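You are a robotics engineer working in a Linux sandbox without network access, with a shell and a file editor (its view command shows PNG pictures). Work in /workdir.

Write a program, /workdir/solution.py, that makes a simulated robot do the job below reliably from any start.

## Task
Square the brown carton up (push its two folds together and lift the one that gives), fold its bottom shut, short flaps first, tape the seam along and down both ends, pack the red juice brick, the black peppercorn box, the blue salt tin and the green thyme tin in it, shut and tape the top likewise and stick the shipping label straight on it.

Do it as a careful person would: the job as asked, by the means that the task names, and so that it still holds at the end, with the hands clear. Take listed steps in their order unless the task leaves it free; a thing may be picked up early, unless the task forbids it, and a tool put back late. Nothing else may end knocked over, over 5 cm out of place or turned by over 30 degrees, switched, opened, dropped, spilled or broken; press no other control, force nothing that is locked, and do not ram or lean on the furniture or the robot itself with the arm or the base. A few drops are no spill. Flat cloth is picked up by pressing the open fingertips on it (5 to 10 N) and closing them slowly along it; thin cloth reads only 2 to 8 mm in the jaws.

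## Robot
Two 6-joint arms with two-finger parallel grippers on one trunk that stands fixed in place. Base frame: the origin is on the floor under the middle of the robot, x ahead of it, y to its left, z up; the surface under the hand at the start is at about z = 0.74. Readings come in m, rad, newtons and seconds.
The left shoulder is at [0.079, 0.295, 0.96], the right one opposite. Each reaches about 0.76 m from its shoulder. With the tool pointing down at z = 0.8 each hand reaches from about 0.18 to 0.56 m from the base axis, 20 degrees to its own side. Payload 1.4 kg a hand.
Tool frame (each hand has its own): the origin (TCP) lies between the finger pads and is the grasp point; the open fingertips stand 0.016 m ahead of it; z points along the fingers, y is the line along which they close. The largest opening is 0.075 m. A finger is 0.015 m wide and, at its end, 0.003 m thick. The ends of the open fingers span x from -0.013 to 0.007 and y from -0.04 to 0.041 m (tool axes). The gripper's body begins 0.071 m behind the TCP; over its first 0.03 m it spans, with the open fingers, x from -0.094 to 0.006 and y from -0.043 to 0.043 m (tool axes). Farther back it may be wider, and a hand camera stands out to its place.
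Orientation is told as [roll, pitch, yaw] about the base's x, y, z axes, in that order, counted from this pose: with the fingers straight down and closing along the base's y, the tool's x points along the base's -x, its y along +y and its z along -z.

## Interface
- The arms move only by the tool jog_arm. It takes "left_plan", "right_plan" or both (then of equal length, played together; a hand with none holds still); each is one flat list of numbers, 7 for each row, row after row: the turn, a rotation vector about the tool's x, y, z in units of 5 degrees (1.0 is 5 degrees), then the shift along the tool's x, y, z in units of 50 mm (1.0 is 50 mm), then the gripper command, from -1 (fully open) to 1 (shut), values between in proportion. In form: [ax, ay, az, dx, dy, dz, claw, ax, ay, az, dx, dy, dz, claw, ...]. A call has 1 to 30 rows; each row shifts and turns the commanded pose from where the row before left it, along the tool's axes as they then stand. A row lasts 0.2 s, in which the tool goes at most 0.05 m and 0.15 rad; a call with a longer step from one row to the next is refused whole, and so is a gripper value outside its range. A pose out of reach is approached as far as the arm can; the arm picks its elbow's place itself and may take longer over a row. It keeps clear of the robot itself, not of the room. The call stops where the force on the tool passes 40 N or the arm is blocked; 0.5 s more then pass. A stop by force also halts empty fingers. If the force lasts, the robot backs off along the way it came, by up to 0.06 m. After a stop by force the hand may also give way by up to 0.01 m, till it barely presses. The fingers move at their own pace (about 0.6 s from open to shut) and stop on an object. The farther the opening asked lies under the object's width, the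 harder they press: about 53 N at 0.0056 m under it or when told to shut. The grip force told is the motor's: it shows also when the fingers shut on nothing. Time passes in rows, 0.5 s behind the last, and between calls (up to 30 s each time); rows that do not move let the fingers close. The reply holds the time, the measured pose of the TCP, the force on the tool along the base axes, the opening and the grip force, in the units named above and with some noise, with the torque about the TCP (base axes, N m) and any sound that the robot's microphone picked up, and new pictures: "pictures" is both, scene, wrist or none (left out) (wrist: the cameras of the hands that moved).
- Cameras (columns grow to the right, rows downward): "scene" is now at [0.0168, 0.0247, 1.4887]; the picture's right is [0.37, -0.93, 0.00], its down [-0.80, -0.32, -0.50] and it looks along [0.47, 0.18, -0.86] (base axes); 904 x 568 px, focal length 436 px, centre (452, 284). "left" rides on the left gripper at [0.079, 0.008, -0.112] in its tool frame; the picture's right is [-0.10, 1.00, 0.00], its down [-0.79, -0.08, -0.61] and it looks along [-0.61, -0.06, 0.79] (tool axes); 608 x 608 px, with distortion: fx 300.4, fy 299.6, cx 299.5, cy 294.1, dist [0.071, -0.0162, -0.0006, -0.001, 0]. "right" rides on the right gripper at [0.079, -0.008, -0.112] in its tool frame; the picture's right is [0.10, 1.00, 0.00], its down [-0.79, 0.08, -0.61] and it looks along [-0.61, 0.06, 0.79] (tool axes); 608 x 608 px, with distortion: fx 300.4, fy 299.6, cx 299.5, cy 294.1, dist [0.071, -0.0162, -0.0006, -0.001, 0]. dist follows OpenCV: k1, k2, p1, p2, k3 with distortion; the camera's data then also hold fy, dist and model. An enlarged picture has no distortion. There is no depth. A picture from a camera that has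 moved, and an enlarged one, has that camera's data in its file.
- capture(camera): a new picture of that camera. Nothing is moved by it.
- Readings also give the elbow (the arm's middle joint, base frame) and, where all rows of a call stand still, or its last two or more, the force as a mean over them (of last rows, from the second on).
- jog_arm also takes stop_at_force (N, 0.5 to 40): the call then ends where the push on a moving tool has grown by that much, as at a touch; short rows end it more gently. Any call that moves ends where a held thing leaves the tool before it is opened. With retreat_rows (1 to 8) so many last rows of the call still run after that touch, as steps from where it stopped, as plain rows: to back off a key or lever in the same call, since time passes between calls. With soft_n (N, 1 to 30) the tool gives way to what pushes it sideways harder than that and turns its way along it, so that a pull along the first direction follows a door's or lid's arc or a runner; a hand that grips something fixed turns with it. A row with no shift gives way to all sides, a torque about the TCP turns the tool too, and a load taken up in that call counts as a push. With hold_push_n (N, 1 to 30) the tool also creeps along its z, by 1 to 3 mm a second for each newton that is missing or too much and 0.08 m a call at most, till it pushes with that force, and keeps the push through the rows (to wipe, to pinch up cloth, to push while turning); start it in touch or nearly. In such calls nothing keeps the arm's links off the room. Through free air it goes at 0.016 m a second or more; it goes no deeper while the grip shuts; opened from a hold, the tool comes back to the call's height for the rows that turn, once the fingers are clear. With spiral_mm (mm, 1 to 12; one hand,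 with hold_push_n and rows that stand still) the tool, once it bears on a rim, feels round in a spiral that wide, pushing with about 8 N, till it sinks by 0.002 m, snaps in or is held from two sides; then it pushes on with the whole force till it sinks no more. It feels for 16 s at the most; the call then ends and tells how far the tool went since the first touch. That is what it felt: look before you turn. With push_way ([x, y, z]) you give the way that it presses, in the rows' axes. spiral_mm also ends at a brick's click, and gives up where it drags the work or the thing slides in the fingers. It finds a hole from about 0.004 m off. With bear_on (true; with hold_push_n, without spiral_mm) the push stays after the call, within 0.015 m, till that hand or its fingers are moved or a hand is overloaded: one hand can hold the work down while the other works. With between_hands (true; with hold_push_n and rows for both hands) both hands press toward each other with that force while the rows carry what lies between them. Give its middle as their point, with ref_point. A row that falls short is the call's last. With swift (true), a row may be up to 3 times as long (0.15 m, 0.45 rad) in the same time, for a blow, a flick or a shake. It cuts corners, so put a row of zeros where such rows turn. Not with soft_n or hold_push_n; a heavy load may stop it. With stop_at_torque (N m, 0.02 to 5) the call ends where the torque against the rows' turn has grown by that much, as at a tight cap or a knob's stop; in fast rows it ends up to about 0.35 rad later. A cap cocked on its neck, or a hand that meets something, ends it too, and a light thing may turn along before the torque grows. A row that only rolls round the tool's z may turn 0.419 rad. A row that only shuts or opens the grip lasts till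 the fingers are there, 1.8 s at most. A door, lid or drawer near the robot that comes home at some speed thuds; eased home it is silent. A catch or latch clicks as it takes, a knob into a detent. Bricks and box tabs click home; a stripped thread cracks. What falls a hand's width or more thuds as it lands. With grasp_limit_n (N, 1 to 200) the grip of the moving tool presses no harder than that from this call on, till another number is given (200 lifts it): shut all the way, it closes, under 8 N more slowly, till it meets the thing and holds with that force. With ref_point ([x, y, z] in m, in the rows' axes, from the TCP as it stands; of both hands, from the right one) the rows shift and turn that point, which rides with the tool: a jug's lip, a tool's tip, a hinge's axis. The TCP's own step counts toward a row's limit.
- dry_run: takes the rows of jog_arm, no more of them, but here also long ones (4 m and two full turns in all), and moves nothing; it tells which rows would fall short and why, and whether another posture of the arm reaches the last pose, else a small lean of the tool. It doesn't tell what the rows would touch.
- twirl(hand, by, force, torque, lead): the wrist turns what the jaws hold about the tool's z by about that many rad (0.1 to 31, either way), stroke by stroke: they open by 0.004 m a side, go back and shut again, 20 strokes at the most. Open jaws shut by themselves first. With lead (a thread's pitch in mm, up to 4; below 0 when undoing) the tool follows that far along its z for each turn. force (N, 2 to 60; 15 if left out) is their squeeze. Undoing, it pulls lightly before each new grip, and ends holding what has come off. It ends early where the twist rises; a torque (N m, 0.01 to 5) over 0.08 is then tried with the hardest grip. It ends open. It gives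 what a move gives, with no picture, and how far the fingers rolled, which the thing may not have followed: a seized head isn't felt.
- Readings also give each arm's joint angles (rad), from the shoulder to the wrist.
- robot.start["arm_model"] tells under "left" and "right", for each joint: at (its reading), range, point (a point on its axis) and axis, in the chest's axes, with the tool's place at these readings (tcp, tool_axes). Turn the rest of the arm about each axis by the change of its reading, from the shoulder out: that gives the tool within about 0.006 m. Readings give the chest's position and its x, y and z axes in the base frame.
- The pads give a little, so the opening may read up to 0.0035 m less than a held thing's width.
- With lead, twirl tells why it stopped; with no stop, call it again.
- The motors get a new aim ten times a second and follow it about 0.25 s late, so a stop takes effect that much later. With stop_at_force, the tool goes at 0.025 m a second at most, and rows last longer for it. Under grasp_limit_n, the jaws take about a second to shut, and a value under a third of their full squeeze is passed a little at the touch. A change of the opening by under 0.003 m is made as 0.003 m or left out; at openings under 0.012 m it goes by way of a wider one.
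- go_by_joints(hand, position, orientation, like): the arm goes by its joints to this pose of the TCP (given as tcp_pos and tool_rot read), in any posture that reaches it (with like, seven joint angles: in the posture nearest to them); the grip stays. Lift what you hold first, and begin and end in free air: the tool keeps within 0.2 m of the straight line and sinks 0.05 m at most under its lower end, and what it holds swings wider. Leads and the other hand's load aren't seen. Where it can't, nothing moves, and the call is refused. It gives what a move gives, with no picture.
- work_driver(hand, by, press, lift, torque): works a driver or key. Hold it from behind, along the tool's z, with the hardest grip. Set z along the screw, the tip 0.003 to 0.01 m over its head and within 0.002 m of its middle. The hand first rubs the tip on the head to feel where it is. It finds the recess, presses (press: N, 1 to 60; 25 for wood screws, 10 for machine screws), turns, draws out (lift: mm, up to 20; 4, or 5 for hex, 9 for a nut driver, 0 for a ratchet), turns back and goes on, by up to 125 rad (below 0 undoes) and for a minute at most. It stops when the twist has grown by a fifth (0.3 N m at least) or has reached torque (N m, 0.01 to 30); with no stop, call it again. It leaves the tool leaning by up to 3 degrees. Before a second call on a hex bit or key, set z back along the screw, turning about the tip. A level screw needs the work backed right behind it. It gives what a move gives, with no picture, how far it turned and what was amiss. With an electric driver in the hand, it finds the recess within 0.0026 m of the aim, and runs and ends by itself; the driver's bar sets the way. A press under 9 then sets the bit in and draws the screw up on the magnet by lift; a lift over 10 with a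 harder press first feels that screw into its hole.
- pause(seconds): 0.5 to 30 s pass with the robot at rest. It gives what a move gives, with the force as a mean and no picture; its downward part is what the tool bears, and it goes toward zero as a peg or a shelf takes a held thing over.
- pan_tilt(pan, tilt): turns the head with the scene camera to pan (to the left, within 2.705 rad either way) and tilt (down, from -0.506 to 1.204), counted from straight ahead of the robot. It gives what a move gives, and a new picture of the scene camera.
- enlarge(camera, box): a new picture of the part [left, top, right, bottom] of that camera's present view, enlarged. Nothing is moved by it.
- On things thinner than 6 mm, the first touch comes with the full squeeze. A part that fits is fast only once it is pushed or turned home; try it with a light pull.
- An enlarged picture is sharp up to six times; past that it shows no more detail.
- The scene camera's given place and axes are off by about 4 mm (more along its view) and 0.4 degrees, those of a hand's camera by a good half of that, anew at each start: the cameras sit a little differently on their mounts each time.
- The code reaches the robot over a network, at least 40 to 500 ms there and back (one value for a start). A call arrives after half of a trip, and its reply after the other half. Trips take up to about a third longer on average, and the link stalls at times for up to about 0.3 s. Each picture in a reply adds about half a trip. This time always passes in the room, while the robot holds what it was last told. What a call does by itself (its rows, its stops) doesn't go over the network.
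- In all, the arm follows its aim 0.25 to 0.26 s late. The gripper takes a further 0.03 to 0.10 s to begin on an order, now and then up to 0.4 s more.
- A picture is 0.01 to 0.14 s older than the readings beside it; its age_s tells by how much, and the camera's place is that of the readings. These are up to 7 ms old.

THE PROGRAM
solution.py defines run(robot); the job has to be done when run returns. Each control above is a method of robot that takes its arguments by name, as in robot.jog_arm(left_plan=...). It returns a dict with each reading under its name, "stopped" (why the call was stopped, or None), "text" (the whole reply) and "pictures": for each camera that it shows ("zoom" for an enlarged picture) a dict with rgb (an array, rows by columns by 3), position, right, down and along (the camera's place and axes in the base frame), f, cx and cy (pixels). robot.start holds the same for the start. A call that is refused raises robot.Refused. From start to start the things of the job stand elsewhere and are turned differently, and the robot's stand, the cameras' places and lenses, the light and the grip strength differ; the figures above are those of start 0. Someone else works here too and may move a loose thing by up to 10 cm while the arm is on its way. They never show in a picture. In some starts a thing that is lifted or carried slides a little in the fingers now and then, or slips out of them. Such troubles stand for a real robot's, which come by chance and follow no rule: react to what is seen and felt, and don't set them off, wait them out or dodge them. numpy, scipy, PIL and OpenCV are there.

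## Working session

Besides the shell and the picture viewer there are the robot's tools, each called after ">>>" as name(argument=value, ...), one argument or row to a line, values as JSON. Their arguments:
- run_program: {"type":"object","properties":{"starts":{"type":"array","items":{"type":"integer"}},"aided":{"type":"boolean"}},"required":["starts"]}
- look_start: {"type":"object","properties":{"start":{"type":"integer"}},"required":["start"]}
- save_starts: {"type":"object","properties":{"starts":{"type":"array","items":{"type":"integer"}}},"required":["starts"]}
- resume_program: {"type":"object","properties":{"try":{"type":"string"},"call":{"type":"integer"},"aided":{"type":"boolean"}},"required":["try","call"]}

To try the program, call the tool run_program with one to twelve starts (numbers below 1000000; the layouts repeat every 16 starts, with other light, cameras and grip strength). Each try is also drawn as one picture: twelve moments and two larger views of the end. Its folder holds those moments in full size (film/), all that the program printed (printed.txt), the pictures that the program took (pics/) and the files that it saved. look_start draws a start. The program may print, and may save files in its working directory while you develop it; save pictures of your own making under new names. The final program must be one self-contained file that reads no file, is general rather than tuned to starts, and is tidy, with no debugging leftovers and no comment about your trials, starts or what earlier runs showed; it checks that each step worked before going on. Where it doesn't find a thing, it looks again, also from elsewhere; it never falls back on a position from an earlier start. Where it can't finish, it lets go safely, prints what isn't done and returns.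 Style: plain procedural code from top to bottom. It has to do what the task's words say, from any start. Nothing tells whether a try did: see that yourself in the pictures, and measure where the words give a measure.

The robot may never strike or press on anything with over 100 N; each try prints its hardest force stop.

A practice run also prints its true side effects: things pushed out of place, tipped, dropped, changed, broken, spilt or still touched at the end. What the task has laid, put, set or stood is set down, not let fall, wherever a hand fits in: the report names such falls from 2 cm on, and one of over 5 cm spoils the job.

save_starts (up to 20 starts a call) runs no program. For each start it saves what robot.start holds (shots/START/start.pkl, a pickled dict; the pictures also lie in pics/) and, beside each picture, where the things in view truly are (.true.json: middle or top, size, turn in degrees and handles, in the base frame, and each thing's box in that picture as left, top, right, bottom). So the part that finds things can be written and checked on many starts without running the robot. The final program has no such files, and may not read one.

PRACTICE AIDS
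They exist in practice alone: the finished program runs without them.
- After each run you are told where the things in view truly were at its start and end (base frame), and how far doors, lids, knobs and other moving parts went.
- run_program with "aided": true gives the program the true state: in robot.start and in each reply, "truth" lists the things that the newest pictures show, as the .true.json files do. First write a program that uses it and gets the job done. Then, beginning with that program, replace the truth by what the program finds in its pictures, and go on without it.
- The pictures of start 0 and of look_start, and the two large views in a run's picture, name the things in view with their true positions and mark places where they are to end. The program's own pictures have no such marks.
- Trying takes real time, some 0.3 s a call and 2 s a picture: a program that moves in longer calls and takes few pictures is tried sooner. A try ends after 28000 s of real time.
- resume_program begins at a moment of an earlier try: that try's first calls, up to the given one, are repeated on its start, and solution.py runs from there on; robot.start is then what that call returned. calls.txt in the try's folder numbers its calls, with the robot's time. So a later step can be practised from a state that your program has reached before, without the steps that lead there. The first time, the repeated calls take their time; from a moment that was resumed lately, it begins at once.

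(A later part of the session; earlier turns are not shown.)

```bash
cd /workdir && cat src/d_square.py
```

```text
# ---- measuring the carton; its frame K is in its middle, with x toward the left wall and z toward the top
def carton_state(): return S['K'], S['skew'], S['flaps']
def set_carton(K, skew, flaps):
    S.update(K=K, skew=skew, flaps=np.array(flaps, float)); S['things']['carton'] = panels(*carton_state())
def stages(states):
    """The carton's boards, each with a frame for every one of these states."""
    return [(np.array([b[0] for b in same]), same[0][1]) for same in zip(*[panels(*state) for state in states])]
def resting(K, skew, flaps):
    """The carton's frame, moved up or down till its lowest corner is on the table."""
    return shifted(K, (TABLE - min(at(T, CORNERS * half)[:, 2].min() for T, half in panels(K, skew, flaps))) * Z)
def sheet():
    """The frame of the lying carton's front wall."""
    K = S['K']
    return place(*at(K, V(np.cos(S['skew']), -np.sin(S['skew']), 0) * WIDTH / 2)[:2], heading(K[:3, 2]))
def fit_carton(pic, K, skew, flaps, give_skew, give_flaps):
    """The carton's state near this one that best fits the picture, and the share of its outline that does."""
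    def state(x):
        a, T = skew + x[3], slid(K, x)
        if abs(K[2, 1]) > 0.7: T[2, 3] = TABLE + BOARD + np.sin(a) * WIDTH / 2
        return T, a, flaps + x[4:].reshape(2, 4)
    spread = np.r_[0.02, 0.02, 10 * D, give_skew * D, np.broadcast_to(give_flaps, (2, 4)).ravel() * D]
    fits = [fit_outline([pic], 'brown', lambda x: solids(panels(*state(x))), V(0, 0, 0, s * give_skew * D, *[0] * 8), spread, (48, 32, 16, 8, 5), part=0.6) for s in (0, -1, 1)[:1 + 2 * (give_skew > 2)]]
    x, share = max(fits, key=lambda f: f[1])
    return state(x), share
def carton_picture(K, half):
    """A close-up of the carton, with what else looks brown hidden: the floor, the walls, the tape roll and the red brick."""
    pic = close_up(K[:3, 3], half); behind = solids([(S['at']['table'] @ offset(0, -0.2, 0), TOP[1] + 0.2 * Y), S['things']['leaflet'][0]])
    pic['hidden'] |= 1 - paint(pic, behind) | paint(pic, [body for name in ('gun', 'red juice brick') for body in solids(S['things'].get(name, [])[:1])])
    return pic
def measure(skew=1, flaps=1):
    """Look at the carton, and fit its place, its skew and its flaps, these within about so many degrees of what is expected or of what was before the last step."""
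    park(); guesses = [carton_state()] + S.pop('before', []); pic = carton_picture(S['K'], 0.22)
    fits = [fit_carton(pic, *guess, skew, flaps) for guess in guesses]; state, share = fits[np.argmax([f[1] - 0.01 * k for k, f in enumerate(fits)])]
    P('  shares', np.round([f[1] for f in fits], 2))  # dev
    wide = carton_picture(S['K'], 0.4) if share < 0.7 else None
    for K, *shape in guesses if share < 0.7 else []:
        bodies = solids(panels(np.eye(4), *shape))
        K = max((refine([wide], 'brown', bodies, slid(K, x), 0.035) for x in itertools.product(V(0, -0.07, 0.07), V(0, -0.07, 0.07), V(0, -25, 25) * D)), key=lambda f: f[1])[0]
        pic = carton_picture(K, 0.22); state, share = max((state, share), fit_carton(pic, K, *shape, skew, flaps), key=lambda f: f[1])
    if share > 0.45: set_carton(*state)
    report('measured %.2f' % share, pic)  # dev
    watch()
    return share > 0.68
def let_go():
    """Take the force off the empty hands, open them a little, and draw them back the way that has most room."""
    hands = [hand for hand in HANDS if S['held'][hand] is None]
    for hand in S['adrift']: attempt(settle, hand, joints(hand))
    for hand in hands: attempt(play, {hand: [joints(hand)]}, 0.1, {hand: max(S['width'][hand], min(opening(hand) + 0.012, 0.075))}, grasp_limit_n=200)
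    for hand in hands:
        T = pose(hand)
        if gap(hand, joints(hand), skip=['arm']) > 0.04: continue
        options = ways(lambda back, up: [shifted(T, d * unit(up * Z - back * T[:3, 2])) for d in (0.03, 0.06)], (1, 0.3), (0, 0.5, 1))
        attempt(go, hand, *pick(hand, np.eye(4), options, 0.005)[0])
    for hand in HANDS:
        if S['taken'][hand]: attempt(put_back, hand)
def attempt(step, *arguments, **named):
    """Do a step; gives what kept it from its end, if anything did."""
    try: step(*arguments, **named)
    except Failed as error:
        P('TROUBLE', error)  # dev
        return str(error)
def persist(step, done, tries=3, strict=False):
    """Do a step till the check after it holds."""
    for _ in range(tries):
        P('STEP', step.__name__, S['n'], round(S['last']['t']))  # dev
        before = carton_state(); trouble = attempt(step); S['before'] = [before]
        if trouble: let_go()
        good = done(); S.pop('before', None)
        if good and not (trouble and strict): return
    raise Failed(trouble or 'the check after it failed')
def best(*rated):
    """The ways among these that all can be gone."""
    if min(r[1] for r in rated) < -0.7: raise Failed('the hands cannot reach that')
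    return rated
# ---- squaring the carton up
def sheet_room(C):
    """The room round the flat carton in this frame, which has to stay on the table."""
    return min(clearance([(C @ SHEET[0], SHEET[1])]), inside(at(C, SHEET[0][:3, 3])) - 0.05)
def sheet_path(C, goal):
    """Frames on the flat carton's way to a goal: straight, or with its turn made at a spot that has room for it."""
    a, b = C @ SHEET[0], goal @ SHEET[0]; need = min(sheet_room(C), 0.012) - 0.002
    def path(spot):
        stops = [a, b] if spot is None else [a, frame(a[:3, :3], spot), frame(b[:3, :3], spot), b]
        count = lambda u, v: int(max(norm(u[:3, 3] - v[:3, 3]) / 0.02, norm(logm(u[:3, :3].T @ v[:3, :3])) / 0.1)) + 2
        return [C] + [between(u, v, t) @ inv(SHEET[0]) for u, v in zip(stops, stops[1:]) for t in np.linspace(0, 1, count(u, v))[1:]]
    spots = spread_over(a, V(0.24, 0.24), 0.03); prices = norm(spots - a[:3, 3]) + norm(spots - b[:3, 3])
    spot, rating = search(lambda p: (1 + (sheet_room(T) - need) / 0.01 for T in path(p)[::-1]), [None, *spots], np.r_[0, prices])
    return path(spot), rating
def dragging_ways(path):
    """For each hand, the best way for its open fingertips to ride on the flat carton through these frames."""
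    frames = np.array([path[0], *path, path[-1]]); heights = [0.05] + [0.011] * len(path) + [0.05]; other = None
    spots = [V(x, y, 0) for x in (-0.09, 0, 0.09) for y in (0.065, -0.03, -0.12, -0.21)]; left = lambda p: at(path[len(path) // 2], p)[1]
    for hand in ('right', 'left'):
        spots = sorted(spots, key=left, reverse=hand == 'left'); turn = -heading(frames[len(path) // 2][:3, 0]) / D
        options = ways(lambda p, lean, toward: [tool(lean, turn + toward, 180, *p[:2], z) for z in heights], spots[:6], (0, 14), (40,) if hand == 'right' else (-40,))
        W, rating = pick(hand, frames, options, 0.015, width=0.05, touch=['table'], skip=['carton'] + ['arm'] * (other is None), other=other)
        other = ik(hand, W[::2])[0]
        yield W, rating
def drag(path):
    """Drag the flat carton along this path under both hands' fingertips, as far as they can follow it."""
    count, rating = search(lambda n: (r for _, r in dragging_ways(path[:n])), range(len(path), 1, -1), np.linspace(0, 1, len(path) - 1))
    riders = {hand: W for hand, (W, rating) in zip(('right', 'left'), best(*dragging_ways(path[:count])))}
    for hand, W in riders.items(): travel(hand, W[0], 0.05)
    for hand, W in riders.items(): servo(hand, shifted(W[1], 0.012 * Z))
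    play({hand: bear(hand, W[1], -6 * Z) for hand, W in riders.items()}, 0.05)
    play({hand: bear(hand, W[2:-1], -6 * Z + 2.5 * unit(np.diff(W[1:-1, :3, 3], axis=0) + 1e-6)) for hand, W in riders.items()}, 0.05)
    loc(path[count - 1], 'dragged')  # dev
    play({hand: bear(hand, W[-2:]) for hand, W in riders.items()}, 0.08)
    set_carton(lying(path[count - 1], S['skew']), S['skew'], S['flaps'])
def pinch(half, side, slant, along, flip):
    """A pose in a flap's frame with the jaws near its corner, slanted from along the hinge toward the hinge."""
    z = V(-side * np.cos(slant * D), -np.sin(slant * D), 0)
    return frame(axes(z, np.cross(z, Z) * flip), V(side * (half - 0.018 - along), FLAP / 2 - 0.018, 0) + 0.012 * z)
def grab_flap(hand):
    jaws(hand, 0)
    if not 0.001 < opening(hand) < 0.006: raise Failed('the flap is not in the hand')
def turned(flaps, end, angles):
    flaps = flaps.copy()
    for i, a in angles.items(): flaps[end, i] = a
    return flaps
def raised(C, skew, angle=88):
    """The lying carton's state with these degrees of skew, and the back bottom flap raised by so many."""
    return lying(C, skew * D), skew * D, turned(S['flaps'], 0, {2: -angle * D})
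def back_flap(*state): return panels(*raised(*state))[6][0]
def flap_edge(angle): return V(0.003 - HEIGHT / 2 - FLAP * np.cos(angle * D), -0.2, 0.006 + FLAP * np.sin(angle * D))
def from_below(R, p): return frame(R, p + np.sign(R[2, 1]) * R[:, 1] * 0.02)
def opening_ways(C):
    """The right hand's way under the back flap and over with it, and the left hand's onto the back wall, onto the front flap, and to the left fold."""
    flaps = [back_flap(np.eye(4), *state) for state in ((2, 42), (2, 65), (2,), (30,), (60,), (85,), (105,), (124,), (143,), (88, 45))]
    def way(flip, toward, slant, lean):
        R = aim_axes(lean * D, toward * D, (toward + 90 * flip) * D); grip = pinch(0, -1, slant, 0.032, flip) @ offset(0, 0, -0.005)
        return [from_below(R, p) for p in (V(-0.145, -0.2, 0.04), V(-0.145, -0.2, 0), flap_edge(42))] + [F @ grip for F in flaps] + [flaps[-1] @ grip @ offset(0, 0, -0.045)]
    W, rating = pick('right', C, ways(way, (1, -1), (0, 12, 24, 36, -12), (90, 78, 102, 66, 114, 126), (48, 54, 42)), 0.015, width=0.04, touch=['table'], skip=['arm', 'carton']); Q = ik('right', W)[0]
    yield W, rating
    presses = ways(lambda y, lean, toward, camera: [tool(lean, toward, camera, -0.015, y, z) for z in (0.05, 0.011)], (-0.1, -0.085, -0.07), (12, 20, 26), (-60, -30, -90), (180, 135, -135, 90, -90))
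    yield pick('left', C, presses, 0.02, width=0.04, touch=['table'], skip=['carton'], other=Q[:4])
    pins = ways(lambda x, y, lean, toward, camera: [tool(lean, toward, camera, x, y, 0.004) @ offset(0, 0, -back) for back in (0.09, 0, 0, 0, 0, 0, 0, 0.09)], (-0.098, -0.108), (-0.07, -0.064), (48, 54, 42), (0, -12, -24, 12), (90, -90))
    yield pick('left', C, pins, 0.008, width=0, touch=['table', 'carton'], other=Q[5:10], carton=stages([raised(C, skew) for skew in (2, 2, 15, 30, 45, 75, 102, 58)]))
    stops = ways(lambda lean, toward, camera, x: [tool(lean, toward, camera, x, 0.114 + y, z) for y, z in ((0.03, 0.07), (0, 0), (0.05, 0.08))], (45, 50, 40), (-90, -75, -60, -45), (-90, -120, 180), (-0.03, 0, -0.06))
    yield pick('left', C, stops, 0.008, width=0, touch=['table', 'carton'], other=Q[7:10], carton=stages([raised(C, skew) for skew in (58, 102, 102)]))
def opening_rating(C):
    yield min(sheet_room(C), inside(at(C, [(-0.14, -0.2, 0), (-0.11, -0.07, 0), (-0.06, 0.115, 0)]))) / 0.015
    yield from (clearance(panels(*raised(C, skew))) / 0.015 for skew in (143, 90))
    yield from (r for _, r in opening_ways(C))
def opening_spots():
    """The frames that the flat carton may be opened in, and their prices."""
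    C = sheet(); spots = [C] + [place(*p) for p in itertools.product(np.arange(0.42, 0.57, 0.02), np.arange(-0.13, 0.13, 0.025), np.arange(-32, 33, 8) * D)]
    return spots, np.array([0] + [0.3 + norm((T - C)[:3, 3]) + 0.1 * norm(T[:3, 0] - C[:3, 0]) for T in spots[1:]])
def place_sheet():
    """Bring the lying carton to where both hands can work on it."""
    goal, rating = make_room(opening_rating, *opening_spots())
    P('  opening spot', np.round(goal[:2, 3], 3), round(heading(goal[:3, 0]) / D), round(rating, 2))  # dev
    for moves in range(4):
        if min(opening_rating(sheet())) > min(rating, 0.8) - 0.3 - 0.2 * moves: return
        if S['raised']: move_carton(lying(goal, S['skew']), 0)
        else: drag(sheet_path(sheet(), goal)[0])
        measure()
def raise_flap(C, above, low, grip, up, down):
    """Hold the flat carton down, lift the back flap by its edge, and pinch it; gives the frame in which the carton then lies."""
    travel('left', up, 0.04); servo('left', shifted(down, 0.012 * Z)); push('left', down, -14 * Z); anchor = tip('left')
    def slip(): return (tip('left') - anchor) * V(1, 1, 0)
    def spot(*p): return from_below(low[:3, :3], at(C, *p) + slip())
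    travel('right', above, 0.04); servo('right', shifted(low, 0.012 * Z)); push('right', low, -3 * Z, 0.04); floor = tip('right')[2] - low[2, 3]
    go('right', shifted(low, 0.012 * Z))
    for x in (-0.14, -0.13, -0.12):
        servo('right', spot(x, -0.2, floor + 0.003), speed=0.03, limit=5)
        loc(C, 'slide %.4f' % floor)  # dev
    push('right', pose('right'), 3.5 * C[:3, 0] - 1.5 * Z)
    error = (C[:3, :3].T @ (tip('right') - spot(flap_edge(0))[:3, 3]) + V(0.003, 0, 0.003)) * V(1, 0, 1)
    loc(C, 'edge'); P('  error', np.round(error, 4))  # dev
    for angle in (8, 18, 30, 42, 30):
        servo('right', spot(flap_edge(angle) + error), limit=10)
        loc(C, 'flap')  # dev
    moved = slip() + C[:3, 0] * error[0]; servo('right', shifted(grip, moved), limit=6); grab_flap('right')
    C = shifted(C, moved); set_carton(*raised(C, 2, 42)); lift_off('left', shifted(down, slip()))
    return C
def lead(C, grip, skew, force, way):
    """Take the pinched back wall to this skew with this force, and with more of it along this way while it lags."""
    T = back_flap(C, skew) @ grip; A = C[:3, :3]
    for more in (0, 2, 4, 6, 8):
        push('right', T, A @ (force + more * way), 0.08)
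        loc(C, 'lead %d %d' % (skew, more))  # dev
        if dot(T[:3, 3] - tip('right'), A @ along_arc(skew)) < 0.01: return
    raise Failed('the walls do not give')
def along_arc(skew): return V(0, np.sin(skew * D), np.cos(skew * D))
def lift_wall(C, grip, skew, near, pin):
    """Pin the front flap on the table, and lift the back wall, so that the walls part; gives the frame in which the carton then lies."""
    travel('left', near, 0); go('left', shifted(pin, 0.012 * Z)); servo('left', shifted(pin, 0.008 * Z), limit=5); push('left', pin, -16 * Z); anchor = tip('left')
    loc(C, 'pinned')  # dev
    for angle in [a for a in (15, 30, 45, 60, 75, 90, 102) if a > skew]:
        play({'left': bear('left', pin, -16 * Z - 4 * np.sin(angle * D) * C[:3, 1]), 'right': bear('right', back_flap(C, angle - 8) @ grip, 4 * C[:3, :3] @ along_arc(angle))}, 0.08)
        lead(shifted(C, (tip('left') - anchor) * V(1, 1, 0)), grip, angle, 5 * along_arc(angle), along_arc(angle))
    moved = (tip('left') - anchor) * V(1, 1, 0); C = shifted(C, moved); pin = shifted(pin, moved)
    play({'left': bear('left', [pin] * 3, -14 * Z), 'right': bear('right', [back_flap(C, angle) @ grip for angle in (88, 73, 58)])}, 0.08); set_carton(*raised(C, 58))
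    loc(C, 'back')  # dev
    push('left', pin, 0 * Z); go('left', shifted(pin, 0.01 * Z), shifted(near, moved))
    return C
def push_folds(C, grip, above, stop, away):
    """Push the upper fold toward the lower one, against the left hand, and press it on over so far that the walls spring back to square."""
    A = C[:3, :3]; travel('left', above, 0); servo('left', shifted(stop, 0.015 * Z)); push('left', stop, A @ V(0, -1, -5)); C = shifted(C, 0.006 * A[:, 1])
    for angle, force in ((72, 4), (88, 6), (102, 8)):
        way = unit(0.085 * Y - (back_flap(np.eye(4), angle) @ grip)[:3, 3] * V(0, 1, 1)); push('left', stop, A @ V(0, -0.5 * force, -5)); lead(C, grip, angle, force * way, way)
    play({'left': bear('left', stop, -A[:, 1]), 'right': bear('right', back_flap(C, 106) @ grip, A @ V(0, 2.2, -12))}, 0.08); go('left', shifted(stop, A @ V(0, 0.015, 0.015)), away)
    set_carton(*raised(C, 106)); park('left')
    for angle in (116, 126, 135, S['over']): lead(C, grip, angle, V(0, 1, -9), -Z)
    play({'right': bear('right', [back_flap(C, angle) @ grip for angle in (126, 109, 92)], np.outer((-5, -3, -2), Z))}, 0.08)
    push('right', [back_flap(C, 90, angle) @ grip for angle in (66, 45)], -2 * Z); jaws('right', 0.03); go('right', back_flap(C, 90, 45) @ grip @ offset(0, 0, -0.045))
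    set_carton(*raised(C, 92, 45))
def open_carton():
    """Pinch the back flap and turn it upright; lift the back wall by it, and push the two folds together."""
    place_sheet(); C = start = sheet(); skew = S['skew'] / D; W, presses, pins, stops = [way for way, _ in best(*opening_ways(C))]; grip = inv(back_flap(C, 2, 42)) @ W[3]
    if S['raised']:
        T = back_flap(C, skew, 42) @ grip; travel('right', T @ offset(0, 0, -0.045), 0.055); go('right', T, speed=0.06); servo('right', T, limit=4); grab_flap('right')
    else: C = raise_flap(C, *W[:2], W[3], *presses); travel('left', shifted(pins[0], 0.1 * C[:3, 1] + 0.05 * Z), 0)
    loc(C, 'pinched')  # dev
    for angle in (58, 74, 88):
        T = back_flap(C, skew, angle) @ grip; push('right', T, -6 * Z, point=at(inv(T), at(C, 0, -0.2 + WIDTH * (1 - np.cos(skew * D)), 0)))
        loc(C, 'turn')  # dev
    S['raised'] = True; C = shifted(C, (tip('right') - T[:3, 3]) * V(1, 1, 0)); set_carton(*raised(C, skew))
    if skew < 50: C = lift_wall(C, grip, skew, *(C @ inv(start) @ pins[:2]))
    push_folds(C, grip, *(C @ inv(start) @ stops))
def squared():
    """Whether the carton is square; if it is nearly so, the walls are to be bent farther."""
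    guesses = [raised(sheet(), skew, 45 * S['raised']) for skew in (90, 55, 25, 2)]; set_carton(*min(guesses, key=lambda guess: abs(guess[1] - S['skew']))); S['before'] = guesses
    seen = measure(10, some_flaps(0, [2], 10)); short = 93 - S['skew'] / D; enough = 3 if S['over'] < 152 else 8
    if short < 20: S['over'] = min(S['over'] + short, 154)
    return seen and -10 < short < enough
def some_flaps(end, which, degrees): return turned(np.ones((2, 4)), end, dict.fromkeys(which, degrees))
def square_up():
    S['raised'], S['over'] = False, 143; measure(); persist(open_carton, squared, 4)
```

```bash
cd /workdir && cat src/f_fold.py src/j_run.py src/z_dev.py
```

```text
# ---- carrying the carton by a flap
def upper_end(K): return int(K[2, 2] > 0)
def carton_path(K, goal):
    """The carton's frames on its way between two places, lifted only if it is to be tipped, and a rating of the room that it has."""
    shape = S['skew'], S['flaps']
    lift = 0.02 if norm(K[2, :3] - goal[2, :3]) > 0.5 else 0.002
    path = [K] + [shifted(resting(between(K, goal, t), *shape), lift * Z) for t in np.linspace(0, 1, 7)] + [goal]
    return path, min([clearance(panels(T, *shape)) for T in path[2::2]] + [inside(at(goal, CORNERS * V(0.065, 0.04, 0.03)))]) / 0.02
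def carry_ways(goal, end):
    """The best pinch of each hand on each flap of one end, for the carton's way to this frame."""
    K = S['K']; skew, flaps = S['skew'], S['flaps']; boards = panels(np.eye(4), skew, flaps); path, room = carton_path(K, goal)
    frames = np.array([K] + path + [goal]); moving = stages([(T, skew, flaps) for T in frames])
    for k in range(4 + 4 * end, 8 + 4 * end):
        F, half = boards[k]
        def way(*how):
            T = pinch(half[0], *how); back = shifted(T, -0.05 * T[:3, 2])
            return F @ np.array([back] + [T] * len(path) + [back])
        options = ways(way, (1, -1), (45, 60, 30, 75, 15, 90, 0, 105, -15), (0, 0.025, 0.05), (1, -1))
        for hand in HANDS:
            poses, rating = pick(hand, frames, options, 0.012, width=0.03, skip=['arm'], carton=moving[:k] + moving[k + 1:])
            yield poses, min(room, rating) - 0.1 * (flaps[end, k % 4] > -20 * D), hand
def move_carton(goal, end):
    """Pinch a flap of one end, and carry the carton to this frame."""
    (near, grip, *way, down, off), _, hand = best(max(carry_ways(goal, end), key=lambda w: w[1]))[0]
    P('  move', hand, np.round(goal[:3, 3], 3), round(heading(goal[:3, 0]) / D), round(_, 2))  # dev
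    travel(hand, near, 0.045); go(hand, grip, speed=0.06); servo(hand, grip, limit=4); grab_flap(hand)
    go(hand, *way); go(hand, down, speed=0.05); servo(hand, down, limit=5); jaws(hand, 0.03)
    loc(np.eye(4), 'down')  # dev
    set_carton(goal, S['skew'], S['flaps']); go(hand, off, speed=0.06)
def bring(goal, slack=1):
    """Bring the standing carton into this frame, unless it is there within so many times the usual."""
    def there(k=1): return S['K'][2, 2] * goal[2, 2] > 0.7 and norm((S['K'] - goal)[:3, 3]) < 0.02 * k and norm((S['K'] - goal)[:3, 0]) < 7 * D * k
    if not there(slack): persist(lambda: move_carton(goal, upper_end(goal)), lambda: measure(4, 6) and there())
def work(step, done, strict=False):
    """Do a step on the standing carton, which is first brought back to its spot if it has drifted far, or if a try has failed."""
    slacks = iter((2, 1, 1, 1))
    def placed_step(): attempt(bring, S['spot'], next(slacks)); step()
    persist(placed_step, done, 4, strict)
def standing(x, y, turn, end):
    """The frame of the carton standing with this end up."""
    return resting(frame(rz(turn) @ rx(np.pi * (1 - end)), V(x, y, 1)), S['skew'], S['flaps'])
# ---- folding the flaps of the upper end
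def hinge(K, i, way=1):
    """The frame at the middle of an upper flap's hinge: z up, and x inward, or outward for the other way."""
    T, half = panels(K, S['skew'])[i]
    return frame(rz(heading(-way * T[:3, 2])), T[:3, 3] + half[1] * Z)
def on_flap(angle, pitch, roll, camera, side, r, width):
    """The pose, in a hinge's frame, in which the outer finger's pad bears on the flap at this angle; the fingers lean inward by pitch, along the hinge by roll."""
    R = ry(-pitch * D) @ rx(roll * D) @ aim_axes(0, 0, camera * D)
    return frame(R, r * V(np.sin(angle), 0, np.cos(angle)) + BOARD / 2 * V(-np.cos(angle), 0, np.sin(angle)) + side * Y + np.sign(R[0, 1]) * R[:, 1] * width / 2)
def sweep(hand, K, i, states, width, r, pitches, rolls, sides, other=None, away=V(-0.04, 0, 0.07), sense=1):
    """The best way for this hand's outer pad to follow an upper flap through these states of the flaps, and its rating."""
    angles = np.array([sense * f[upper_end(K), i] for f in states]); angles[0] -= 9 * D
    def way(pitch, roll, side, camera):
        T = [on_flap(a, p, roll, camera, side, r, width) for a, p in zip(angles, np.interp(angles, angles[[0, -1]], pitch))]
        return [shifted(T[0], V(-0.03, 0, 0.015))] + T + [shifted(T[-1], away)]
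    moving = stages([(K, S['skew'], f) for f in [states[0], *states, states[-1]]])
    return pick(hand, hinge(K, i, sense), ways(way, pitches, rolls, sides, (90, -90)), 0.008, width=width, touch=['carton'], tips=12, skip=['arm'] * (other is None), carton=moving,
                other=None if other is None else ik(OTHER[hand], other)[0])
def sides(K, flaps): return sorted(flaps, key=lambda i: -hinge(K, i)[1, 3])
def states(flaps, end, which, *rows): return [turned(flaps, end, dict(zip(which, np.array(row) * D))) for row in rows]
def follow(K, jobs, steps, hold=None, sense=1):
    """Let each hand lead its flap through these states; a job is the flap, the way, the jaws' opening and the force."""
    end = upper_end(K)
    for k, f in enumerate(steps):
        aims = {}
        for hand, (i, W, width, force) in jobs.items():
            H = hinge(K, i, sense); F = H[:3, :3] @ V(np.cos(f[end, i]), 0, -sense * np.sin(f[end, i])) * min(force, 1 + 2 * k)
            aims[hand] = bear(hand, W[k + 1], F, -np.sign(W[k + 1][:3, 1] @ H[:3, 0]) * Y * width / 2)
            if hold is not None: aims[OTHER[hand]] = bear(OTHER[hand], hold, -F * V(1, 1, 0) - 7 * Z)
        play(aims, 0.07)
        loc(K, 'fold')  # dev
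        if any(norm(felt(hand)) > 16 or dot(W[k + 1][:3, 3] - tip(hand), -Z) > 0.025 for hand, (i, W, *_) in jobs.items()): raise Failed('a flap is stuck')
def long_flaps(end, degrees): return some_flaps(end, (0, 2), degrees)
def ends(K): return sorted((1, 3), key=lambda i: hinge(K, i)[0, 3])
ROLLS = (0, 15, -15, 30, -30, 45, -45)
def crease_way(hand, K, flaps, i):
    """The best way for this hand to pinch an upper flap and turn it halfway in, and then to press it on down with one finger."""
    end = upper_end(K); angles = np.r_[np.linspace(flaps[end, i] / D, 54, 5), 66, 78, 88]
    def way(roll, side, camera, last):
        T = [on_flap(a * D, p, roll, camera, side, 0.056, 0.035 * (a > 55)) for a, p in zip(angles, np.r_[-angles[:5], np.linspace(-54, last, 4)[1:]])]
        return [T[0] @ offset(0, 0, -0.045)] + T + [shifted(T[-1], V(-0.03, 0, 0.09))]
    moving = stages([(K, S['skew'], turned(flaps, end, {i: a * D})) for a in [angles[0], *angles, 45]])
    return *pick(hand, hinge(K, i), ways(way, ROLLS + (60, -60), (0, 0.02, -0.02, 0.04, -0.04), (90, -90), (-15, 0, -30)), 0.012, width=0.035, touch=['carton'], tips=12, skip=['arm'], carton=moving), hand
def crease_flap(i):
    """Fold an upper flap in with one hand, which presses the carton on the table meanwhile, and let it spring back."""
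    K = S['K']; (near, grip, *way, away), _, hand = best(max((crease_way(hand, K, S['flaps'], i) for hand in HANDS), key=lambda w: w[1]))[0]
    turn_flap(hand, hinge(K, i), near, grip, way[:4], 0.04)
    for T in way[4:]:
        push(hand, T, -5 * Z, widths={hand: 0.035})
        loc(K, 'press')  # dev
    play({hand: bear(hand, way[:3:-1])}, 0.08); go(hand, away)
    set_carton(K, S['skew'], turned(S['flaps'], upper_end(K), {i: 43 * D}))
def crease(i):
    end = upper_end(S['K'])
    work(lambda: crease_flap(i), lambda: measure(4, some_flaps(end, [i], 12)) and S['flaps'][end, i] > 28 * D)
def locking_ways(K, flaps):
    end = upper_end(K); near, far = ends(K); long = sides(K, (0, 2))[0]; a, b = flaps[end, [near, far]] / D
    steps = states(flaps, end, (near, far), (a, b), (65, b + 3), (80, b + 10), (92, 68), (92, 82), (92, 92))
    way = np.sign(hinge(K, far)[:3, 1] @ hinge(K, long)[:3, 0])
    later = [turned(steps[-1], end, {long: a}) for a in np.linspace(flaps[end, long], 73 * D, 8)]
    R, rating = sweep('right', K, far, steps + later[4:], 0.075, 0.067, [(p, 0) for p in (0, -15)], -way * V(25, 20, 30, 15), way * V(0.034, 0.027), away=0.1 * Z); yield R, rating, steps
    L, rating = sweep('left', K, near, steps, 0.03, 0.05, [(p, p) for p in (45, 55, 35)], ROLLS, way * V(0.012, 0.022), R[4:7]); yield L, rating, steps
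    L, rating = sweep('left', K, long, later, 0.008, 0.055, [(p, p) for p in (50, 58, 42)], ROLLS, (0, 0.02, -0.02, 0.04, -0.04), R[-2]); yield L, rating, later
def lock_short_flaps():
    """Hold both short flaps down with the right hand's open fingers, and fold a long flap over them."""
    K = S['K']; end = upper_end(K); near, far = ends(K); long = sides(K, (0, 2))[0]
    (R, _, short), (L, _, _), (M, _, first) = best(*locking_ways(K, S['flaps']))
    travel('right', R[0], 0.075); travel('left', L[0], 0.03); servo('right', R[1])
    follow(K, {'left': (near, L, 0.03, 5), 'right': (far, R, 0.075, 3)}, short)
    push('right', R[-2], -7 * Z); go('left', L[-1]); set_carton(K, S['skew'], first[0])
    loc(K, 'held')  # dev
    travel('left', M[0], 0); follow(K, {'left': (long, M, 0, 3)}, first, R[-2])
    go('right', R[-1]); park('right'); H = hinge(K, long)[:3, :3]
    push('left', shifted(M[-2], H @ V(0.002, 0, -0.016)), -8 * Z)
    loc(K, 'over')  # dev
    go('left', M[-2], M[-3], M[-1])
    set_carton(K, S['skew'], turned(short[-1], end, {long: 40 * D, near: 86 * D, far: 86 * D}))
def breaking_way(hand, K, flaps, i):
    """The best way for this hand to pinch a long flap and turn it far enough in to break its crease."""
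    end = upper_end(K); angles = np.linspace(min(flaps[end, i] / D, 25), 44, 5)
    def way(roll, side, camera):
        T = [on_flap(a * D, -a, roll, camera, side, 0.056, 0) for a in (*angles, 24)]
        return [T[0] @ offset(0, 0, -0.045)] + T + [T[-1] @ offset(0, 0, -0.05)]
    moving = stages([(K, S['skew'], turned(flaps, end, {i: a * D})) for a in (angles[0], *angles, 24, 24)])
    return *pick(hand, hinge(K, i), ways(way, ROLLS + (60, -60), (0, 0.04, -0.04, 0.07, -0.07), (90, -90)), 0.01, width=0.015, touch=['carton'], tips=12, skip=['arm'], carton=moving), hand
def turn_flap(hand, H, near, grip, way, lever):
    """Pinch a flap and turn it in about its hinge H, pressing the carton on the table meanwhile."""
    travel(hand, near, 0.04); go(hand, grip, speed=0.06); servo(hand, grip, limit=4); grab_flap(hand)
    for T in way:
        push(hand, T, -7 * Z, point=at(inv(T), at(H, lever, 0, 0)))
        loc(S['K'], 'turn')  # dev
def break_crease():
    K = S['K']; right = sides(K, (0, 2))[1]; (near, grip, *way, back, away), _, hand = best(max((breaking_way(hand, K, S['flaps'], right) for hand in HANDS), key=lambda w: w[1]))[0]
    turn_flap(hand, hinge(K, right), near, grip, way, 0.06); push(hand, back, -2 * Z); jaws(hand, 0.02); go(hand, away)
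    set_carton(K, S['skew'], turned(S['flaps'], upper_end(K), {right: 22 * D}))
def shutting_ways(K, flaps):
    end = upper_end(K); left, right = sides(K, (0, 2))
    steps = [turned(flaps, end, {left: a}) for a in np.linspace(flaps[end, left], 90 * D, 4)]
    L, rating = sweep('left', K, left, steps, 0.02, 0.05, [(p, 10) for p in (25, 10)], (0, 12, -12, 24, -24), (0, -0.02, 0.02, -0.04, 0.04)); yield L, rating, steps
    steps = [turned(steps[-1], end, {right: a}) for a in np.linspace(flaps[end, right], 90 * D, 7)]
    R, rating = sweep('right', K, right, steps, 0.03, 0.052, [(p, p) for p in (45, 55, 35)], ROLLS, (0, 0.015, -0.015, 0.03, -0.03), L[-2]); yield R, rating, steps
def shut_long_flaps():
    """Hold the carton by the long flap that is down, and fold the other."""
    K = S['K']; end = upper_end(K); left, right = sides(K, (0, 2)); (L, _, first), (R, _, second) = best(*shutting_ways(K, S['flaps']))
    travel('left', L[0], 0.02); follow(K, {'left': (left, L, 0.02, 7)}, first); set_carton(K, S['skew'], second[0])
    travel('right', R[0], 0.03); follow(K, {'right': (right, R, 0.03, 6)}, second, L[-2])
    go('right', R[-3], R[-4], R[-1]); go('left', L[-3], L[-4], L[-1])
    set_carton(K, S['skew'], turned(second[-1], end, {left: 45 * D, right: 45 * D}))
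def shut_end():
    """Fold the upper end shut, short flaps first."""
    end = upper_end(S['K']); left = sides(S['K'], (0, 2))[0]
    for i in ends(S['K']): crease(i)
    mark('creased%d' % end)  # dev
    work(lock_short_flaps, lambda: measure(1, some_flaps(end, [left], 10)) and S['flaps'][end, left] > 22 * D)
    mark('locked%d' % end)  # dev
    work(break_crease, lambda: measure(1, long_flaps(end, 5)), strict=True)
    work(shut_long_flaps, lambda: measure(1, long_flaps(end, 8)) and S['flaps'][end, [0, 2]].min() > 28 * D, strict=True)
# ---- turning the carton over
def clasp(side, way, along):
    """A pose in the carton's frame with the open fingertips on a long wall; the fingers slant a little toward a heading in that wall."""
    z = V(np.cos(way * D), 0, np.sin(way * D)) * np.sin(14 * D) - side * np.cos(14 * D) * Y
    return frame(axes(z, side * Y), V(along, side * (WIDTH / 2 + BOARD + 0.001), 0.01))
def tipping_ways(spot):
    """The carton's way to this place, and on over its far end; and each hand's best clasp for that."""
    K = S['K']; ahead = np.sign(K[0, 0]); square = frame(rz(heading(spot[:3, 0]) - heading(ahead * K[:3, 0])) @ K[:3, :3], V(*spot[:2, 3], K[2, 3]))
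    path, room = carton_path(square, resting(square @ frame(ry(-ahead * 90 * D), 0 * Z), S['skew'], S['flaps'])); yield path[-1], room
    for hand, side in zip(HANDS, np.sign(K[1, 1]) * V(1, -1)):
        def way(toward):
            T = clasp(side, toward, -0.03 * ahead); back = shifted(T, side * 0.03 * Y); W = [G @ T for G in path]
            return [frame(W[0][:3, :3], at(K, p[:3, 3])) for p in (back, T)] + W + [path[-1] @ back]
        yield pick(hand, np.eye(4), ways(way, range(0, 360, 10)), 0.012, width=0.04, skip=['arm', 'carton'])
def tip_over():
    """Take the carton between both hands by its long walls, and lay it on its far end."""
    places = list(itertools.product(np.arange(0.37, 0.52, 0.03), (0, 0.02, -0.02), V(0, 3, -3, 6, -6) * D))
    spot, rating = make_room(lambda T: (r for _, r in tipping_ways(T)), [place(*p) for p in places], [norm(V(x - 0.43, y)) + abs(t) / 2 for x, y, t in places])
    (goal, _), (L, _), (R, _) = best(*tipping_ways(spot))
    P('  tip', np.round(spot[:2, 3], 3), rating)  # dev
    def hold(k, force, speed=0.08):
        F = force * unit((L[k] - R[k])[:3, 3]); play({'left': bear('left', L[k], -F), 'right': bear('right', R[k], F)}, speed)
        loc(np.eye(4), k)  # dev
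    travel('left', L[0], 0.04); travel('right', R[0], 0.04)
    for hand, W in zip(HANDS, (L, R)): servo(hand, between(W[0], W[1], 0.5))
    hold(1, 5, 0.03); hold(2, 6, 0.04); hold(2, 9)
    if abs(norm(tip('left') - tip('right')) - WIDTH - 2 * BOARD) > 0.015: raise Failed('the carton is not between the hands')
    for k in range(3, len(L) - 1): hold(k, 9)
    hold(-2, 0, 0.03); play({'left': bear('left', L[-1]), 'right': bear('right', R[-1])}, 0.06)
    set_carton(goal, S['skew'], S['flaps'])
# ---- the job
def work_rating(K):
    """How well the upper end can be folded and taped with the carton in this frame."""
    end = upper_end(K); flaps = S['flaps']; creased = turned(flaps, end, {1: 48 * D, 3: 48 * D}); locked = turned(flaps, end, {1: 86 * D, 3: 86 * D, sides(K, (0, 2))[0]: 40 * D})
    yield from (way[1] for way in taping_ways(K, locked))
    yield from (way[1] + 0.3 for way in [*[crease_way('right', K, flaps, i) for i in (1, 3)], *itertools.islice(locking_ways(K, creased), 2)])
    yield from (way[1] + 0.7 for way in shutting_ways(K, locked))
def stand(end):
    """Stand the carton where the hands can work on it, with this end up."""
    spots = np.array(list(itertools.product((0.415, 0.4, 0.43), np.arange(-0.085, 0.06, 0.02), (162, 157, 167) + (-18, -23, -13) * end)))
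    prices = 3 * norm(spots[:, :2] - V(0.415, -0.045)) + np.abs(spots[:, 2] % 180 - 162) / 150
    def rate(K):
        yield carton_path(S['K'], K)[1]
        yield from work_rating(K)
        yield max(way[1] for way in carry_ways(K, end)) + 0.1
    S['spot'] = make_room(rate, [standing(x, y, turn * D, end) for x, y, turn in spots], prices)[0]; bring(S['spot'])
def turn_over():
    persist(tip_over, lambda: measure(1, 6) and abs(S['K'][2, 2]) < 0.7)
    mark('tipped')  # dev
    stand(1)
STEPS = [('finding the things', survey), ('clearing the gun out of the way', clear_gun), ('squaring the carton up', square_up), ('standing it bottom up', lambda: stand(0)),
         ('folding the bottom', shut_end), ('taping the bottom', tape_seam), ('turning the carton over', turn_over), ('packing', pack), ('folding the top', shut_end), ('taping the top', tape_seam),
         ('sticking the label on', stick_label), ('putting the gun back', lambda: move_gun(S['home']['gun']))]
def run(robot):
    begin(robot)
    first = restore()  # dev
    for k, (name, step) in enumerate(STEPS):
        if k < first or k > LAST: continue  # dev
        S['step'] = k; P('BEGIN', name, S['n'], round(S['last']['t']))  # dev
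        trouble = attempt(step)
        if trouble:
            let_go(); attempt(park); print('Stopped, as %s. Not done: %s.' % (trouble, ', '.join(name for name, _ in STEPS[k:])))
            P('FAILED', name, trouble)  # dev
            return
        S['step'] = k + 1; mark('s%d' % (k + 1))  # dev
    P('DONE')  # dev
# ---- practice only
WHICH = []
def why(hand, poses, enough, skip=(), force=None, **kw):
    q, m = ik(hand, np.array(poses)); names = list(S['things']) + ['arm']; out = {'reach': (round(m.min(), 2), int(m.argmin()), np.round(q[m.argmin()], 1).tolist())} if m.min() < enough * 10 else {}
    for n in names + ['self']:
        g = gap(hand, q, skip=[k for k in names if k != n or k in skip], **kw)
        if g.min() < enough: out[n] = (round(g.min(), 3), int(g.argmin()))
    return str(out).replace('np.float64', '')
TR = {}
def truth():
    T = {t['name'].replace('brown carton ', ''): t for t in S['last'].get('truth', [])}; TR.update(T)
    return T
def show(tag=''):
    T = truth(); c = T.get('brown carton')
    P('   T', tag, (c['centre'], c['yaw'], c['tilt']) if c else None, ' '.join('%s:%.0f' % (''.join(w[0] for w in n.split()), t['now']) for n, t in sorted(T.items()) if abs(t.get('now', 0)) > 2 and n not in ('back wall',)))
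def true_frame(name): return frame(rz(TR[name]['yaw'] * D), TR[name]['centre'])
MARKS = {}
def mark(name):
    MARKS[name] = pickle.dumps(({k: v for k, v in S.items() if k not in ('robot', 'last')}, TR)); P('MARK', name, S['n'])
    pickle.dump(MARKS, open('marks.pkl', 'wb'))
def restore():
    import base64, zlib
    truth()
    if 'STATE' not in globals(): return 0
    s, t = pickle.loads(zlib.decompress(base64.b64decode(STATE[1]))); S.update(s); TR.update(t); S['sent'] = s.get('sent', dict(s['aim']))
    return S['step']
LAST = 99
import pickle
np.set_printoptions(suppress=True, precision=4, linewidth=200)
LOG = []
def P(*a):
    if not LOG: LOG.append(open('log.txt', 'w'))
    print(*a, file=LOG[0], flush=True)
def loc(C,tag):
    show(tag);P('      ',*['%s %s %s'%(h[0],np.round(at(inv(C),tip(h)),3),np.round(C[:3,:3].T@felt(h),1)) for h in HANDS])
def draw(pic,solids,name):
    im=np.ascontiguousarray(pic['rgb'].astype(np.uint8)[:,:,::-1]);im[pic['hidden']>0,0]=140
    for group in solids:
        for u in outline(pic,group)[3]: cv2.circle(im,tuple(int(a) for a in u),1,(255,255,0),-1)
    cv2.imwrite(name,im)
def report(tag,pic=None):
    T,h=S['things']['carton'][0];c=truth().get('brown carton')
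    P('  ==',tag,'front wall err',c and np.round((T[:3,3]-c['centre'])*1e3),'K',np.round(S['K'][:3,3],3),'long axis %.1f skew %.1f'%(heading(S['K'][:3,0])/D,S['skew']/D),np.round(S['flaps']/D).astype(int).tolist());show()
    if pic is not None: draw(pic,[solids(S['things']['carton'])],'fit_%03d.jpg'%S['n'])
def versus(name,T,tag=''):
    t=TR.get({'gun': 'red tape gun', 'label': 'shipping label', 'carton': 'brown carton'}.get(name, name))
    e=t and wrap(heading(T[:3,0])-t['yaw']*D-np.pi/2*(name in ('label','carton')))
    P('  at',name.split()[0],tag,np.round(T[:3,3],3),round(heading(T[:3,0])/D),*(('err',np.round((T[:3,3]-t['centre'])*1e3).astype(int),0 if 'tin' in name else round((wrap(2*e)/2 if name in ITEMS else e)/D,1)) if t else ()))
```

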